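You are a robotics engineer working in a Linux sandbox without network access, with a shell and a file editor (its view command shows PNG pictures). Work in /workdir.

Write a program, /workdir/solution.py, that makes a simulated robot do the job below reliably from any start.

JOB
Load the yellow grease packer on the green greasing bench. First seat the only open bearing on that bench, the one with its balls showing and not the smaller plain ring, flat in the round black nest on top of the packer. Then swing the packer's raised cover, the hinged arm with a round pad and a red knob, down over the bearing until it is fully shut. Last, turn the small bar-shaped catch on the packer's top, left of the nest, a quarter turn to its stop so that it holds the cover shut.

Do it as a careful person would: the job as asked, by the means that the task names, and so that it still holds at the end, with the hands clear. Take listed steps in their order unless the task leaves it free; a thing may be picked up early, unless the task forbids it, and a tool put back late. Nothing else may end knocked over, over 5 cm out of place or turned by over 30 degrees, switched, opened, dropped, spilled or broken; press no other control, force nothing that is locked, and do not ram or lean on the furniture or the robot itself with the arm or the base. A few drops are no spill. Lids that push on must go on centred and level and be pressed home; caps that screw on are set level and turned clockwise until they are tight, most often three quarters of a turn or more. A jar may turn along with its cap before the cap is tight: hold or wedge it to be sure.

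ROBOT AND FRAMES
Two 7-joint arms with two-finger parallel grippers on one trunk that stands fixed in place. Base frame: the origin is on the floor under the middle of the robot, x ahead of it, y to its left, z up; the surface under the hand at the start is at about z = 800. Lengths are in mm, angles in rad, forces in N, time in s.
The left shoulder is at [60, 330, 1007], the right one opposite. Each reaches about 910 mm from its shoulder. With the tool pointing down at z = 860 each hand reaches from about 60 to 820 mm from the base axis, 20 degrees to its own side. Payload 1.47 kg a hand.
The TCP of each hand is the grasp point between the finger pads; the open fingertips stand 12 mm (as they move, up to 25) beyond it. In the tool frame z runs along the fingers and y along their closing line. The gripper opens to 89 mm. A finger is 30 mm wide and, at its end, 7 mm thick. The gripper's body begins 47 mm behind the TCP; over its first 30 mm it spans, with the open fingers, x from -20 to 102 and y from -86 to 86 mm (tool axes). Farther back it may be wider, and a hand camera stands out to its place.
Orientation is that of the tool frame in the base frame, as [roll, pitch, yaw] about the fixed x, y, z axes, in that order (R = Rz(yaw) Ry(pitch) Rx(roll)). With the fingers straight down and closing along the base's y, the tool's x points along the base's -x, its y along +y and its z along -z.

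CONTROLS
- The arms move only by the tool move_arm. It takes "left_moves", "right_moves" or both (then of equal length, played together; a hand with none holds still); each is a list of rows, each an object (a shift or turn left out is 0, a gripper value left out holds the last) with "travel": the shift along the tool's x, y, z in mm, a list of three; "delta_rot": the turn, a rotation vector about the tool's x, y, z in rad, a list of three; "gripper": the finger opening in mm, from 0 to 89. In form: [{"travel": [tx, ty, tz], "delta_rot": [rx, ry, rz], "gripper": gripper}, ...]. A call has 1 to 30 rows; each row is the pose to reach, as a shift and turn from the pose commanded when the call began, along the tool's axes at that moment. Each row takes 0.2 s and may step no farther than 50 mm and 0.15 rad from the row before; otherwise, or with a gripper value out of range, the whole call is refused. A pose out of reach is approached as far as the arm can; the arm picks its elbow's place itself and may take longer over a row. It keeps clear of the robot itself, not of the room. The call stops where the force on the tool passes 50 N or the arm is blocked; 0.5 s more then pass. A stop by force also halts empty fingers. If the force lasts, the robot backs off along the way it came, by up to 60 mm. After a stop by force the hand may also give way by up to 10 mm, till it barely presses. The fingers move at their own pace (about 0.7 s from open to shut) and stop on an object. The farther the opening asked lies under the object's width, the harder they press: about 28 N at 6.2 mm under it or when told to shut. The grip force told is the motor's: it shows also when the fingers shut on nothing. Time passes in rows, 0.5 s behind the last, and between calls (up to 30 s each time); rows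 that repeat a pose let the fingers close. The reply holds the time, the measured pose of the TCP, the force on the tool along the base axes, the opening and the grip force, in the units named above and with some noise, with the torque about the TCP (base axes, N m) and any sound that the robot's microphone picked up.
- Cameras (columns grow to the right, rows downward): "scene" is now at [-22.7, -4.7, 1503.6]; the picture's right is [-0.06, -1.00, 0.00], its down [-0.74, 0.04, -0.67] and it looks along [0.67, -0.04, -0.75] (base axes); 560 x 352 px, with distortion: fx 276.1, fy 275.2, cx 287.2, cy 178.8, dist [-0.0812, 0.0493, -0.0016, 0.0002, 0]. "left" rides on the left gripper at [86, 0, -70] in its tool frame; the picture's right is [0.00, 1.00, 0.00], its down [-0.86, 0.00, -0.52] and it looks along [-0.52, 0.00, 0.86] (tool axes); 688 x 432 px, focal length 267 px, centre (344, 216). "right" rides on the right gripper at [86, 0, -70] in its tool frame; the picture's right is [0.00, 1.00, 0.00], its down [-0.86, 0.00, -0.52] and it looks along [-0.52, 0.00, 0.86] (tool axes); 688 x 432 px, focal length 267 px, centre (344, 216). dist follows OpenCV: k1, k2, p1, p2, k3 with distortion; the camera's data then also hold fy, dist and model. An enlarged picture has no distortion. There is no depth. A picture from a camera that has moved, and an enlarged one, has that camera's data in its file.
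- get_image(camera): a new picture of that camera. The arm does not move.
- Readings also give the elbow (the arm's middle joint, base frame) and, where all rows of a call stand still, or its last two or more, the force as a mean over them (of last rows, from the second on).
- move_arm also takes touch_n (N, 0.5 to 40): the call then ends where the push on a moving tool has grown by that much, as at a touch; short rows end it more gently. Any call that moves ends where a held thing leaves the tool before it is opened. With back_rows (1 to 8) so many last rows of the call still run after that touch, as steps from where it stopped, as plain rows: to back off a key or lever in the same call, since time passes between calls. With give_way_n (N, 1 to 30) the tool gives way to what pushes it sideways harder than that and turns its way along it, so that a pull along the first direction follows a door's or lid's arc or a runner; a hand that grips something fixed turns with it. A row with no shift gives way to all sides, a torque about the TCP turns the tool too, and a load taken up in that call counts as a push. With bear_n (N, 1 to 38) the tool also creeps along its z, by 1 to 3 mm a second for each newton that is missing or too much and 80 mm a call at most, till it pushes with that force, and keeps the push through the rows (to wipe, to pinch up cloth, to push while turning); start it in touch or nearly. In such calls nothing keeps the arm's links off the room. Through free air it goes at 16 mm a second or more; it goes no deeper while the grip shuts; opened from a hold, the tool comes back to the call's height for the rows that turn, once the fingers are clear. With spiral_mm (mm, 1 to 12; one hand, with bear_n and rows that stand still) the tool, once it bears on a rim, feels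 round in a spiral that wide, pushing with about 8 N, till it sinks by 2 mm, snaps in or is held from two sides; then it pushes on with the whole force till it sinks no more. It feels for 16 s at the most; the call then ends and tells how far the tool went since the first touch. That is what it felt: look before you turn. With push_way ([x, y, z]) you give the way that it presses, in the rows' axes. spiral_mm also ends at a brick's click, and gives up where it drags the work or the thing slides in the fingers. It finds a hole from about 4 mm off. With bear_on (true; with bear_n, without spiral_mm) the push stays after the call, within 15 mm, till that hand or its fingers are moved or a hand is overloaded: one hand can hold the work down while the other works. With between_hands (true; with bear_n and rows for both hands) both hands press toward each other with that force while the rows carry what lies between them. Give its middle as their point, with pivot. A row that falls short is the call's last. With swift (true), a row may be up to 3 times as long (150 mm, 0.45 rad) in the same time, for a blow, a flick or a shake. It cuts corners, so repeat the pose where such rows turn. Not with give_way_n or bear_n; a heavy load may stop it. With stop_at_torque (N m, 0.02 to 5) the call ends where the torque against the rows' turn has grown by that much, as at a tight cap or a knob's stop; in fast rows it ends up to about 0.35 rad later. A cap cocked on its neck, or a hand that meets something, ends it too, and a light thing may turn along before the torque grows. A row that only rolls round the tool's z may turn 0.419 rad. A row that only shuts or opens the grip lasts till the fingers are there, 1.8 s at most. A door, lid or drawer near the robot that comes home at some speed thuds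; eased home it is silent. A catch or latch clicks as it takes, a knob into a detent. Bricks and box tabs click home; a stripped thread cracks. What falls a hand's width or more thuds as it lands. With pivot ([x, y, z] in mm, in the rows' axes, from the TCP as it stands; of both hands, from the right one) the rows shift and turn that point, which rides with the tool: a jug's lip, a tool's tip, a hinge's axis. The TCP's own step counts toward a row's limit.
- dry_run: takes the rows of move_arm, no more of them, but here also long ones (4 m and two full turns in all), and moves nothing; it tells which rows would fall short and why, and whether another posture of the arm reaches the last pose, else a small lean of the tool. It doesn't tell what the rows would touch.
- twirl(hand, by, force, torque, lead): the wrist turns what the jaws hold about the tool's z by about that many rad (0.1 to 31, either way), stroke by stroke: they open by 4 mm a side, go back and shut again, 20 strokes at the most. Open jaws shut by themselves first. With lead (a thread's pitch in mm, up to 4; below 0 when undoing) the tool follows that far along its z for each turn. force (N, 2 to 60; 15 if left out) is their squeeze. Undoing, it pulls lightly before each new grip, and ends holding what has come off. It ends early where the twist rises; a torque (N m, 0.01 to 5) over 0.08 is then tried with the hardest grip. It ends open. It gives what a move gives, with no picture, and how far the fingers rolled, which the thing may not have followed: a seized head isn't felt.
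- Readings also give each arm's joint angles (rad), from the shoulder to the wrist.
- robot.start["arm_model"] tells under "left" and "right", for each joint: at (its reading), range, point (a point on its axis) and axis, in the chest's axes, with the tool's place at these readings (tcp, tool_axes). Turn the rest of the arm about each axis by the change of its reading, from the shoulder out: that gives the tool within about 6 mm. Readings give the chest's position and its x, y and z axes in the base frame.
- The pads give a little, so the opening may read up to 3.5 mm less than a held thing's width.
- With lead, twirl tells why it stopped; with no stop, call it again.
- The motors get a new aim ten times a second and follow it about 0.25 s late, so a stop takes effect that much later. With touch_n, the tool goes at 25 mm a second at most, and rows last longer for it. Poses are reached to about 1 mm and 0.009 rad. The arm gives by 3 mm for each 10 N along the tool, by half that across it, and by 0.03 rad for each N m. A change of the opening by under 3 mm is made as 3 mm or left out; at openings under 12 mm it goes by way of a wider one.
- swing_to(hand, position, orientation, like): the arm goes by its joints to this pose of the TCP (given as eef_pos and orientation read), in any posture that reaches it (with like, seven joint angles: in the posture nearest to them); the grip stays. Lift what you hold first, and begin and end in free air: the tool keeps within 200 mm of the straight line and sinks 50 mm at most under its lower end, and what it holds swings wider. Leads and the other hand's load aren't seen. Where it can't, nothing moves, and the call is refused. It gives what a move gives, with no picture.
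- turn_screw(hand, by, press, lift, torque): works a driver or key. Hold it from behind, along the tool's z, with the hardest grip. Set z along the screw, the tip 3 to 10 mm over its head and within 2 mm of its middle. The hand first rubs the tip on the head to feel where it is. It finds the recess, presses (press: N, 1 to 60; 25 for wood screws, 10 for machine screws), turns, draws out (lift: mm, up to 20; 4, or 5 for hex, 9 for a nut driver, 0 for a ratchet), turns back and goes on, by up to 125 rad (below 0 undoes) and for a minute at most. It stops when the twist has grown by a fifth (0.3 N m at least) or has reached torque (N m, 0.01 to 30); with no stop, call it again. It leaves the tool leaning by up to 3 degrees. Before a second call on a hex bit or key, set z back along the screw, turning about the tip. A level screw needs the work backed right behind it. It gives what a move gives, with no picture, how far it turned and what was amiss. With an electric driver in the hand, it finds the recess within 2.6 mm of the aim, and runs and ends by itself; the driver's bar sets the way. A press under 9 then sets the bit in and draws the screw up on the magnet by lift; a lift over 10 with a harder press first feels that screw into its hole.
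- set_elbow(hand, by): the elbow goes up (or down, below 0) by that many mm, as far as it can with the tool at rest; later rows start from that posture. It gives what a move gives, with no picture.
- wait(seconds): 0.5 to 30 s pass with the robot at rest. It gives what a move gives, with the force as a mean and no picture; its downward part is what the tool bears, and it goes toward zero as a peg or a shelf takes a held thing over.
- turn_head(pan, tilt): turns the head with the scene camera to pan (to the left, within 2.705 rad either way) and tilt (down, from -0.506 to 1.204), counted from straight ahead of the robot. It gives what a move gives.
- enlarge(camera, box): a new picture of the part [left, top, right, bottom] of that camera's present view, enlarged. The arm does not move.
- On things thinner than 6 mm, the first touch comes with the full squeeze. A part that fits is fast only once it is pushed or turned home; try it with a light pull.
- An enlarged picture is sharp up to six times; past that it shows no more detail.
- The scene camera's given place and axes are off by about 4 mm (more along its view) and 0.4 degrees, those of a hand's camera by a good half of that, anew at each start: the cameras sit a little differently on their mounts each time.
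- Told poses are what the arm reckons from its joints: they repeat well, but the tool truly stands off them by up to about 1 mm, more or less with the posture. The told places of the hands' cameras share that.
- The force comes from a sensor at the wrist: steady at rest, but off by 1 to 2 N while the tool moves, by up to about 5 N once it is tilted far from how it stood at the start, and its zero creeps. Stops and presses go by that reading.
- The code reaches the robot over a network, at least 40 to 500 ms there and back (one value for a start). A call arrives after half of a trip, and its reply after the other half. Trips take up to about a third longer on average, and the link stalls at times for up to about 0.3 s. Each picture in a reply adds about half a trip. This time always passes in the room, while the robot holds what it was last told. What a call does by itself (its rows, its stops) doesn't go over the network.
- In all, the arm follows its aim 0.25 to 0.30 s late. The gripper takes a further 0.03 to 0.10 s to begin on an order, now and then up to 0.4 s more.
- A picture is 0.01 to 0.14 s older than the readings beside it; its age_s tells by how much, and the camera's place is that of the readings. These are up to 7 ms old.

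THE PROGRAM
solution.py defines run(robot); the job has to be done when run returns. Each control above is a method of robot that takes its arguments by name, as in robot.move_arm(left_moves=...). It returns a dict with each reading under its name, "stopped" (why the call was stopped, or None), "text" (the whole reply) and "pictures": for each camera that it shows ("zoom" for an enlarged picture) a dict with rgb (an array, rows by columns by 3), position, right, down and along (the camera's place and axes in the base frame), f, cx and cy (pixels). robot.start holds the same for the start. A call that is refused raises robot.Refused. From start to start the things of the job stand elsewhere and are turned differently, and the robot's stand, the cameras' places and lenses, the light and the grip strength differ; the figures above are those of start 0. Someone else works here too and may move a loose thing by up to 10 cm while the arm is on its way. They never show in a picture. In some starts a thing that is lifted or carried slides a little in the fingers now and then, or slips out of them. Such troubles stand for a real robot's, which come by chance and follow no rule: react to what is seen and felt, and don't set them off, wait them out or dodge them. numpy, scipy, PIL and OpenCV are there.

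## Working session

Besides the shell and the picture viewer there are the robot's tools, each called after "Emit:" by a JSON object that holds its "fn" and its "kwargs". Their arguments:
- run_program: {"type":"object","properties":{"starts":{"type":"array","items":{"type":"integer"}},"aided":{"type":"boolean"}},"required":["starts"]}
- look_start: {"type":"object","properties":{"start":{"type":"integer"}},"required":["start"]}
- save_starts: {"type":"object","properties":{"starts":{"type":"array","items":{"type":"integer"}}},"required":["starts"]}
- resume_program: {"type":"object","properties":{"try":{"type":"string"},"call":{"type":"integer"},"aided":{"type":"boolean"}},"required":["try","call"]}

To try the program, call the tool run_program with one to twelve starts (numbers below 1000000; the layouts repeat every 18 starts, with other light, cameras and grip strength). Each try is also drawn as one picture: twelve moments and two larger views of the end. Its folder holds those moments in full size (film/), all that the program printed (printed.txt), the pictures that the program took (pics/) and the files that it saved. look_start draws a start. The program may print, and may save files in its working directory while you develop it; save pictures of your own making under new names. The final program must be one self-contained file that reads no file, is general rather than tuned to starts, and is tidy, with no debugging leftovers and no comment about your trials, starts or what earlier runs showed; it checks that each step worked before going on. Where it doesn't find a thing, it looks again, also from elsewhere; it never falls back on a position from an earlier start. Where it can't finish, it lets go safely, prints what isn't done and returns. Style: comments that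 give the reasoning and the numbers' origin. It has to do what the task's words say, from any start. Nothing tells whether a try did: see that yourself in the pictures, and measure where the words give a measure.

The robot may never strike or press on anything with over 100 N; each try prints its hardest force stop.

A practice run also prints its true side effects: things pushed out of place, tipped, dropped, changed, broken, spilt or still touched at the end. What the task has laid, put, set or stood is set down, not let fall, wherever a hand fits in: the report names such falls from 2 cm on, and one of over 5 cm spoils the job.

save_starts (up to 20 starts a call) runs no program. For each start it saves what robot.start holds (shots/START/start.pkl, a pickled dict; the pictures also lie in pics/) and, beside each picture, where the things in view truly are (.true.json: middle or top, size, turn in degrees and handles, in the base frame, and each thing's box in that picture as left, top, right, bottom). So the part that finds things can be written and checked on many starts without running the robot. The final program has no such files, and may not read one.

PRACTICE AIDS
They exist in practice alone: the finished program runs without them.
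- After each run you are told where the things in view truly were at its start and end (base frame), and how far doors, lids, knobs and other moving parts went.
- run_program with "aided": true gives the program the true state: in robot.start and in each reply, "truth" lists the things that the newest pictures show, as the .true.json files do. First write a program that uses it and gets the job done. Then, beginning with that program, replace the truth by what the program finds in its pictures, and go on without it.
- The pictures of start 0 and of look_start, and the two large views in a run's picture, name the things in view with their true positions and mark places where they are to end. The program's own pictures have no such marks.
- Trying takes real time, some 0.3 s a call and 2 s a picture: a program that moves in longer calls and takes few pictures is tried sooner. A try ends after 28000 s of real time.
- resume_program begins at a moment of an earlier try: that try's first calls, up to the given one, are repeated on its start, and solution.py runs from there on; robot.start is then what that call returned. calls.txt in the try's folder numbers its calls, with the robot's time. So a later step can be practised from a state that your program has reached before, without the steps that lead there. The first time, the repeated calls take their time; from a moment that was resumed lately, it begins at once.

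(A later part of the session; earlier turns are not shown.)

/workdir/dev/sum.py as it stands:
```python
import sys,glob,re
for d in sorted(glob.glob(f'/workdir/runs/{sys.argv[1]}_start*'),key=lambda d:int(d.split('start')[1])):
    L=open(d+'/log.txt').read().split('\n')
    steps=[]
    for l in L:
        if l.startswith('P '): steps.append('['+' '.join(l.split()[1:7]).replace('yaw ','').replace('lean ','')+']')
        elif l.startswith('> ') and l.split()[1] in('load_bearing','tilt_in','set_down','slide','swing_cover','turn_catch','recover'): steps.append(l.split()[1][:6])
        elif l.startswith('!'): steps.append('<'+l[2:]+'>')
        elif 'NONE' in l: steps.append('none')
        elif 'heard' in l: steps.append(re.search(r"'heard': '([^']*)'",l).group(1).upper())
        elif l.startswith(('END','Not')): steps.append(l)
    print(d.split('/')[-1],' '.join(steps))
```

Emit:
{"fn": "run_program", "kwargs": {"starts": [180,182,185,186,187,196]}}

```text
start 180: the program ran to its end; ended at 104 s after 57 calls; force stops 0; side effects: none; picture: runs/033_start180/film.png
truly, at the start (base frame, mm): open bearing middle [270.0, -2.0, 808.0], turned 67.0 degrees; grease packer nest top [615.0, -25.0, 868.0], turned -90.0 degrees; grease packer clamp middle [741.0, -25.0, 1009.0], turned to 95.0 degrees (shut 0.0, open 95.0); grease packer catch middle [571.0, 28.0, 922.0], turned to 90.0 degrees (shut 0.0, open 90.0); shrink freezer power switch middle [510.0, 240.0, 1000.0], turned to 90.0 degrees (shut 0.0, open 90.0); inner ring middle [370.0, 0.0, 808.0], turned 78.0 degrees; inner ring middle [270.0, -2.0, 808.0], turned to -0.0 degrees (shut 0.0, open 360.0); shrink freezer door middle [528.0, 460.0, 990.0], turned to 0.0 degrees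 (shut 0.0, open 115.0); grease pump lever middle [640.0, -200.0, 1024.0], turned to -0.0 degrees (shut 0.0, open 50.0)
truly, at the end (base frame, mm): open bearing middle [615.0, -24.0, 876.0], turned 59.0 degrees; grease packer nest top [615.0, -25.0, 868.0], turned -90.0 degrees; grease packer clamp middle [617.0, -25.0, 902.0], turned to 0.2 degrees (shut 0.0, open 95.0); grease packer catch middle [580.0, 19.0, 922.0], turned to -0.0 degrees (shut 0.0, open 90.0); shrink freezer door middle [528.0, 460.0, 990.0], turned to 0.0 degrees (shut 0.0, open 115.0); shrink freezer power switch middle [510.0, 240.0, 1000.0], turned to 90.0 degrees (shut 0.0, open 90.0); grease rag middle [360.0, -298.0, 801.0], its own corners [[270.0, -232.0, 801.0], [271.0, -233.0, 803.0], [466.0, -272.0, 802.0], [466.0, -269.0, 801.0]], 53% lying open; steel ball middle [670.0, -400.0, 1028.0], turned 90.0 degrees; steel ball middle [670.0, -400.0, 1014.0], turned 90.0 degrees; steel ball middle [670.0, -400.0, 1000.0], turned 90.0 degrees; steel ball middle [670.0, -400.0, 986.0], turned 90.0 degrees; ball dispenser plunger middle [629.0, -400.0, 918.0], slid to -0.0 (shut 0.0, open 23.0)
truly, parts that move: grease packer clamp turns from 0 (shut) to 95 (open) degrees: 95 at the start, 0.2 to 95 on the way, 0.2 at the end; grease packer catch turns from 0 (shut) to 90 (open) degrees: 90 at the start, -0 to 90 on the way, -0 at the end; shrink freezer power switch turns from 0 (shut) to 90 (open) degrees: 90 at the start, 90 to 90 on the way, 90 at the end; inner ring turns from 0 (shut) to 360 (open) degrees: -0 at the start, -0 to -0 on the way, -0 at the end; shrink freezer door turns from 0 (shut) to 115 (open) degrees: 0 at the start, 0 to 0 on the way, 0 at the end; grease pump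 lever turns from 0 (shut) to 50 (open) degrees: -0 at the start, -0 to -0 on the way, -0 at the end; ball dispenser plunger slides from 0 (shut) to 23 (open) mm: -0 at the start, -0 to -0 on the way, -0 at the end; inner ring turns from 0 (shut) to 360 (open) degrees: -0.8 at the start, -0.8 to -0.8 on the way, -0.8 at the end
END t 104.0

start 182: the program ran to its end; ended at 105 s after 58 calls; force stops 0; side effects: none; picture: runs/033_start182/film.png
truly, at the start (base frame, mm): open bearing middle [496.0, -32.0, 808.0], turned 176.0 degrees; grease packer nest top [615.0, -25.0, 868.0], turned -90.0 degrees; grease packer clamp middle [741.0, -25.0, 1009.0], turned to 95.0 degrees (shut 0.0, open 95.0); grease packer catch middle [571.0, 28.0, 922.0], turned to 90.0 degrees (shut 0.0, open 90.0); grease pump lever middle [640.0, -200.0, 1024.0], turned to -0.0 degrees (shut 0.0, open 50.0); shrink freezer power switch middle [510.0, 240.0, 1000.0], turned to 90.0 degrees (shut 0.0, open 90.0)
truly, at the end (base frame, mm): open bearing middle [614.0, -24.0, 876.0], turned 146.0 degrees; grease packer nest top [615.0, -25.0, 868.0], turned -90.0 degrees; grease packer clamp middle [617.0, -25.0, 902.0], turned to 0.2 degrees (shut 0.0, open 95.0); grease packer catch middle [580.0, 19.0, 922.0], turned to 0.0 degrees (shut 0.0, open 90.0); shrink freezer door middle [527.0, 460.0, 990.0], turned to 0.0 degrees (shut 0.0, open 115.0); shrink freezer power switch middle [510.0, 240.0, 1000.0], turned to 90.0 degrees (shut 0.0, open 90.0); grease rag middle [360.0, -298.0, 801.0], its own corners [[270.0, -232.0, 801.0], [271.0, -233.0, 803.0], [466.0, -272.0, 802.0], [466.0, -269.0, 801.0]], 53% lying open; steel ball middle [670.0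, -400.0, 1028.0], turned 90.0 degrees; steel ball middle [670.0, -400.0, 1014.0], turned 90.0 degrees; steel ball middle [670.0, -400.0, 1000.0], turned 90.0 degrees; steel ball middle [670.0, -400.0, 986.0], turned 90.0 degrees; ball dispenser plunger middle [629.0, -400.0, 918.0], slid to -0.0 (shut 0.0, open 23.0)
truly, parts that move: grease packer clamp turns from 0 (shut) to 95 (open) degrees: 95 at the start, 0.2 to 95 on the way, 0.2 at the end; grease packer catch turns from 0 (shut) to 90 (open) degrees: 90 at the start, -0 to 90 on the way, 0 at the end; grease pump lever turns from 0 (shut) to 50 (open) degrees: -0 at the start, -0 to -0 on the way, -0 at the end; shrink freezer power switch turns from 0 (shut) to 90 (open) degrees: 90 at the start, 90 to 90 on the way, 90 at the end; shrink freezer door turns from 0 (shut) to 115 (open) degrees: 0 at the start, 0 to 0 on the way, 0 at the end; ball dispenser plunger slides from 0 (shut) to 23 (open) mm: -0 at the start, -0 to -0 on the way, -0 at the end; inner ring turns from 0 (shut) to 360 (open) degrees: 0 at the start, 0 to 0 on the way, 0 at the end; inner ring turns from 0 (shut) to 360 (open) degrees: -0 at the start, -0 to -0 on the way, -0 at the end
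END t 104.9

start 185: the program ran to its end; ended at 128 s after 72 calls; force stops 0; side effects: none; picture: runs/033_start185/film.png
truly, at the start (base frame, mm): open bearing middle [451.0, 377.0, 808.0], turned 178.0 degrees; grease packer nest top [615.0, -25.0, 868.0], turned -90.0 degrees; grease packer clamp middle [741.0, -25.0, 1009.0], turned to 95.0 degrees (shut 0.0, open 95.0); grease packer catch middle [571.0, 28.0, 922.0], turned to 90.0 degrees (shut 0.0, open 90.0); shrink freezer power switch middle [510.0, 240.0, 1000.0], turned to 90.0 degrees (shut 0.0, open 90.0); shrink freezer door middle [527.0, 460.0, 990.0], turned to 0.0 degrees (shut 0.0, open 115.0); grease pump lever middle [640.0, -200.0, 1024.0], turned to -0.0 degrees (shut 0.0, open 50.0)
truly, at the end (base frame, mm): open bearing middle [615.0, -24.0, 876.0], turned 168.0 degrees; grease packer nest top [615.0, -25.0, 868.0], turned -90.0 degrees; grease packer clamp middle [617.0, -25.0, 902.0], turned to 0.2 degrees (shut 0.0, open 95.0); grease packer catch middle [580.0, 19.0, 922.0], turned to 0.0 degrees (shut 0.0, open 90.0); shrink freezer door middle [527.0, 460.0, 990.0], turned to 0.0 degrees (shut 0.0, open 115.0); shrink freezer power switch middle [510.0, 240.0, 1000.0], turned to 90.0 degrees (shut 0.0, open 90.0); inner ring middle [370.0, 312.0, 808.0], turned 78.0 degrees; grease rag middle [360.0, -298.0, 801.0], its own corners [[270.0, -232.0, 801.0], [271.0, -233.0, 803.0], [466.0, -272.0, 802.0], [466.0, -269.0, 801.0]], 53% lying open; steel ball middle [670.0, -400.0, 1028.0], turned 90.0 degrees; steel ball middle [670.0, -400.0, 1014.0], turned 90.0 degrees; steel ball middle [670.0, -400.0, 1000.0], turned 90.0 degrees; steel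 ball middle [670.0, -400.0, 986.0], turned 90.0 degrees; ball dispenser plunger middle [629.0, -400.0, 918.0], slid to -0.0 (shut 0.0, open 23.0)
truly, parts that move: grease packer clamp turns from 0 (shut) to 95 (open) degrees: 95 at the start, 0.2 to 95 on the way, 0.2 at the end; grease packer catch turns from 0 (shut) to 90 (open) degrees: 90 at the start, 0 to 90 on the way, 0 at the end; shrink freezer power switch turns from 0 (shut) to 90 (open) degrees: 90 at the start, 90 to 90 on the way, 90 at the end; shrink freezer door turns from 0 (shut) to 115 (open) degrees: 0 at the start, 0 to 0 on the way, 0 at the end; grease pump lever turns from 0 (shut) to 50 (open) degrees: -0 at the start, -0 to -0 on the way, -0 at the end; inner ring turns from 0 (shut) to 360 (open) degrees: 0 at the start, 0 to 0 on the way, 0 at the end; ball dispenser plunger slides from 0 (shut) to 23 (open) mm: -0 at the start, -0 to -0 on the way, -0 at the end; ball dispenser reset button slides from 0 (shut) to 4 (open) mm: -0 at the start, -0 to -0 on the way, -0 at the end
END t 128.0

start 186: the program ran to its end; ended at 125 s after 71 calls; force stops 0; side effects: none; picture: runs/033_start186/film.png
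truly, at the start (base frame, mm): open bearing middle [528.0, 228.0, 808.0], turned 16.0 degrees; grease packer nest top [665.0, -25.0, 868.0], turned -90.0 degrees; grease packer clamp middle [791.0, -25.0, 1009.0], turned to 95.0 degrees (shut 0.0, open 95.0); grease packer catch middle [621.0, 28.0, 922.0], turned to 90.0 degrees (shut 0.0, open 90.0); shrink freezer power switch middle [560.0, 240.0, 1000.0], turned to 90.0 degrees (shut 0.0, open 90.0); inner ring middle [420.0, 277.0, 808.0], turned 78.0 degrees; shrink freezer door middle [578.0, 460.0, 990.0], turned to 0.0 degrees (shut 0.0, open 115.0)
truly, at the end (base frame, mm): open bearing middle [664.0, -25.0, 876.0], turned -2.0 degrees; grease packer nest top [665.0, -25.0, 868.0], turned -90.0 degrees; grease packer clamp middle [667.0, -25.0, 902.0], turned to 0.2 degrees (shut 0.0, open 95.0); grease packer catch middle [630.0, 19.0, 922.0], turned to 0.0 degrees (shut 0.0, open 90.0); shrink freezer door middle [578.0, 460.0, 990.0], turned to 0.0 degrees (shut 0.0, open 115.0); shrink freezer power switch middle [560.0, 240.0, 1000.0], turned to 90.0 degrees (shut 0.0, open 90.0); grease rag middle [410.0, -298.0, 801.0], its own corners [[320.0, -232.0, 801.0], [321.0, -233.0, 803.0], [516.0, -272.0, 802.0], [516.0, -269.0, 801.0]], 53% lying open; inner ring middle [420.0, 277.0, 808.0], turned 78.0 degrees
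truly, parts that move: grease packer clamp turns from 0 (shut) to 95 (open) degrees: 95 at the start, 0.2 to 95 on the way, 0.2 at the end; grease packer catch turns from 0 (shut) to 90 (open) degrees: 90 at the start, -0 to 90 on the way, 0 at the end; shrink freezer power switch turns from 0 (shut) to 90 (open) degrees: 90 at the start, 90 to 90 on the way, 90 at the end; shrink freezer door turns from 0 (shut) to 115 (open) degrees: 0 at the start, 0 to 0 on the way, 0 at the end; grease pump lever turns from 0 (shut) to 50 (open) degrees: -0 at the start, -0 to -0 on the way, -0 at the end; inner ring turns from 0 (shut) to 360 (open) degrees: 0 at the start, 0 to 0 on the way, -0 at the end; ball dispenser plunger slides from 0 (shut) to 23 (open) mm: -0 at the start, -0 to -0 on the way, -0 at the end; inner ring turns from 0 (shut) to 360 (open) degrees: 0 at the start, 0 to 0 on the way, 0 at the end
END t 125.1

start 187: the program ran to its end; ended at 152 s after 85 calls; force stops 0; side effects: none; picture: runs/033_start187/film.png
truly, at the start (base frame, mm): open bearing middle [660.0, 143.0, 808.0], turned 155.0 degrees; grease packer nest top [615.0, -25.0, 868.0], turned -90.0 degrees; grease packer clamp middle [741.0, -25.0, 1009.0], turned to 95.0 degrees (shut 0.0, open 95.0); grease packer catch middle [571.0, 28.0, 922.0], turned to 90.0 degrees (shut 0.0, open 90.0); shrink freezer power switch middle [510.0, 240.0, 1000.0], turned to 90.0 degrees (shut 0.0, open 90.0); grease pump lever middle [640.0, -200.0, 1024.0], turned to -0.0 degrees (shut 0.0, open 50.0)
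truly, at the end (base frame, mm): open bearing middle [614.0, -26.0, 876.0], turned 131.0 degrees; grease packer nest top [615.0, -25.0, 868.0], turned -90.0 degrees; grease packer clamp middle [617.0, -25.0, 902.0], turned to 0.2 degrees (shut 0.0, open 95.0); grease packer catch middle [580.0, 19.0, 922.0], turned to 0.0 degrees (shut 0.0, open 90.0); shrink freezer door middle [528.0, 460.0, 990.0], turned to 0.0 degrees (shut 0.0, open 115.0); shrink freezer power switch middle [510.0, 240.0, 1000.0], turned to 90.0 degrees (shut 0.0, open 90.0); grease rag middle [360.0, -298.0, 801.0], its own corners [[270.0, -232.0, 801.0], [271.0, -233.0, 803.0], [466.0, -272.0, 802.0], [466.0, -269.0, 801.0]], 53% lying open; steel ball middle [670.0, -400.0, 1028.0], turned 90.0 degrees; steel ball middle [670.0, -400.0, 1014.0], turned 90.0 degrees; steel ball middle [670.0, -400.0, 1000.0], turned 90.0 degrees; steel ball middle [670.0, -400.0, 986.0], turned 90.0 degrees; ball dispenser plunger middle [629.0, -400.0, 918.0], slid to -0.0 (shut 0.0, open 23.0)
truly, parts that move: grease packer clamp turns from 0 (shut) to 95 (open) degrees: 95 at the start, 0.2 to 95 on the way, 0.2 at the end; grease packer catch turns from 0 (shut) to 90 (open) degrees: 90 at the start, -0 to 90 on the way, 0 at the end; shrink freezer power switch turns from 0 (shut) to 90 (open) degrees: 90 at the start, 90 to 90 on the way, 90 at the end; grease pump lever turns from 0 (shut) to 50 (open) degrees: -0 at the start, -0 to -0 on the way, -0 at the end; shrink freezer door turns from 0 (shut) to 115 (open) degrees: 0 at the start, 0 to 0 on the way, 0 at the end; ball dispenser plunger slides from 0 (shut) to 23 (open) mm: -0 at the start, -0 to -0 on the way, -0 at the end; inner ring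 turns from 0 (shut) to 360 (open) degrees: 0 at the start, 0 to 0 on the way, 0 at the end; ball dispenser reset button slides from 0 (shut) to 4 (open) mm: -0 at the start, -0 to -0 on the way, -0 at the end
END t 152.2

start 196: the program ran to its end; ended at 144 s after 71 calls; force stops 0; side effects: none; picture: runs/033_start196/film.png
truly, at the start (base frame, mm): open bearing middle [409.0, 244.0, 808.0], turned 57.0 degrees; grease packer nest top [565.0, 25.0, 868.0], turned -90.0 degrees; grease packer clamp middle [691.0, 25.0, 1009.0], turned to 95.0 degrees (shut 0.0, open 95.0); grease packer catch middle [521.0, 78.0, 922.0], turned to 90.0 degrees (shut 0.0, open 90.0); shrink freezer power switch middle [460.0, 290.0, 1000.0], turned to 90.0 degrees (shut 0.0, open 90.0); grease pump lever middle [590.0, -150.0, 1024.0], turned to -0.0 degrees (shut 0.0, open 50.0); steel ball middle [620.0, -350.0, 1028.0], turned 90.0 degrees; steel ball middle [620.0, -350.0, 1014.0], turned 90.0 degrees; shrink freezer door middle [477.0, 510.0, 990.0], turned to 0.0 degrees (shut 0.0, open 115.0); steel ball middle [620.0, -350.0, 1000.0], turned 90.0 degrees; steel ball middle [620.0, -350.0, 986.0], turned 90.0 degrees; steel ball middle [620.0, -350.0, 972.0], turned 90.0 degrees; inner ring middle [320.0, 254.0, 808.0], turned 78.0 degrees; steel ball middle [620.0, -350.0, 959.0], turned 90.0 degrees; ball dispenser plunger middle [579.0, -350.0, 918.0], slid to -0.0 (shut 0.0, open 23.0); inner ring middle [409.0, 244.0, 808.0], turned to -0.0 degrees (shut 0.0, open 360.0)
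truly, at the end (base frame, mm): open bearing middle [564.0, 25.0, 876.0], turned 50.0 degrees; grease packer nest top [565.0, 25.0, 868.0], turned -90.0 degrees; grease packer clamp middle [567.0, 25.0, 902.0], turned to 0.2 degrees (shut 0.0, open 95.0); grease packer catch middle [530.0, 69.0, 922.0], turned to -0.0 degrees (shut 0.0, open 90.0); shrink freezer power switch middle [460.0, 290.0, 1000.0], turned to 90.0 degrees (shut 0.0, open 90.0); shrink freezer door middle [477.0, 510.0, 990.0], turned to 0.0 degrees (shut 0.0, open 115.0); steel ball middle [620.0, -350.0, 1028.0], turned 90.0 degrees; steel ball middle [620.0, -350.0, 1014.0], turned 90.0 degrees; steel ball middle [620.0, -350.0, 1000.0], turned 90.0 degrees; steel ball middle [620.0, -350.0, 986.0], turned 90.0 degrees; inner ring middle [320.0, 254.0, 808.0], turned 78.0 degrees; ball dispenser plunger middle [579.0, -350.0, 918.0], slid to -0.0 (shut 0.0, open 23.0); steel ball middle [620.0, -350.0, 972.0], turned 90.0 degrees; grease rag middle [310.0, -248.0, 801.0], its own corners [[220.0, -182.0, 801.0], [221.0, -183.0, 803.0], [416.0, -222.0, 802.0], [416.0, -219.0, 801.0]], 53% lying open; steel ball middle [620.0, -350.0, 959.0], turned 90.0 degrees; steel ball middle [620.0, -350.0, 945.0], turned 90.0 degrees
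truly, parts that move: grease packer clamp turns from 0 (shut) to 95 (open) degrees: 95 at the start, 0.2 to 95 on the way, 0.2 at the end; grease packer catch turns from 0 (shut) to 90 (open) degrees: 90 at the start, -0 to 90 on the way, -0 at the end; shrink freezer power switch turns from 0 (shut) to 90 (open) degrees: 90 at the start, 90 to 90 on the way, 90 at the end; grease pump lever turns from 0 (shut) to 50 (open) degrees: -0 at the start, -0 to -0 on the way, -0 at the end; shrink freezer door turns from 0 (shut) to 115 (open) degrees: 0 at the start, 0 to 0 on the way, 0 at the end; ball dispenser plunger slides from 0 (shut) to 23 (open) mm: -0 at the start, -0 to -0 on the way, -0 at the end; inner ring turns from 0 (shut) to 360 (open) degrees: -0 at the start, -0 to -0 on the way, -0 at the end; inner ring turns from 0 (shut) to 360 (open) degrees: -0 at the start, -0 to -0 on the way, -0 at the end
END t 144.0
```

```bash
cd /workdir && python3 dev/sum.py 033; cp dev/final.py solution.py; grep -n -i -E "trial|\bruns?\b|\bstarts?\b|debug|open\(" solution.py | head -40
```

```text
033_start180 load_b [seat left -0.15 0.00] tilt_i swing_ turn_c CLICK END t 104.0
033_start182 load_b [seat right 0.30 0.00] tilt_i swing_ turn_c CLICK END t 104.9
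033_start185 load_b [relay left -0.15 0.20] set_do [seat left -0.15 0.00] tilt_i swing_ turn_c CLICK END t 128.0
033_start186 load_b [relay right -0.00 0.60] set_do [seat right -0.15 0.00] tilt_i swing_ turn_c CLICK END t 125.1
033_start187 load_b none [slide right 0.31 0.50] slide [relay left 0.16 0.40] set_do [seat left -0.14 0.00] tilt_i swing_ turn_c CLICK END t 152.2
033_start196 load_b none [relay left -0.15 0.40] set_do [seat left -0.15 0.00] tilt_i swing_ turn_c CLICK END t 144.0
177:    """How well edges run round each point at the radii of the bearing's inner and of its outer ring (1: all do).
261:    def fit(start):  # the reach is about half the way to the neighbouring circle
262:        return fit_circles(picture, start, BEARING_EDGES, (2.2, 2.2, 1.6, 1.6), any_edge)
264:    _, start = spot(*around)
265:    face, share = fit(start)
267:        sight = unit(start.centre - picture.eye)
269:        spots = [spot(start.centre + depth * sight, normal) for depth in (-7, 0, 7) for normal in normals]
270:        for _, start in sorted(spots, key=lambda spot: -spot[0])[:8]:
271:            face, share = max((face, share), fit(start), key=lambda fit: fit[1])
420:        model, chest = robot.start["arm_model"][side], np.array(robot.start["chest position"])
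428:        self.note(robot.start, 0.0)
430:        self.mount = Picture(robot.start["pictures"][side])
500:    def room(self, packer, start, stops, shape, ignore):
502:        (pose, joints), least = start, WIDE
816:        start = hand.pose.p
820:        way = hand.pose.p - start
927:        # The last 0.12 rad go at 7 mm a second so that it lands softly; the arc runs on past shut to end by touch.
979:            start = Pose(self.packer.place(*CATCH), zero + self.catch_turned, 0.0)
980:            if self.can(hand, [start.backed(45), start, start._replace(yaw=zero + 1.75)], 30, ("catch", "cover")):
984:        self.travel(hand, start.backed(45), 30)
985:        if hand.feel(start, 5, 5):
1032:def run(robot):
```

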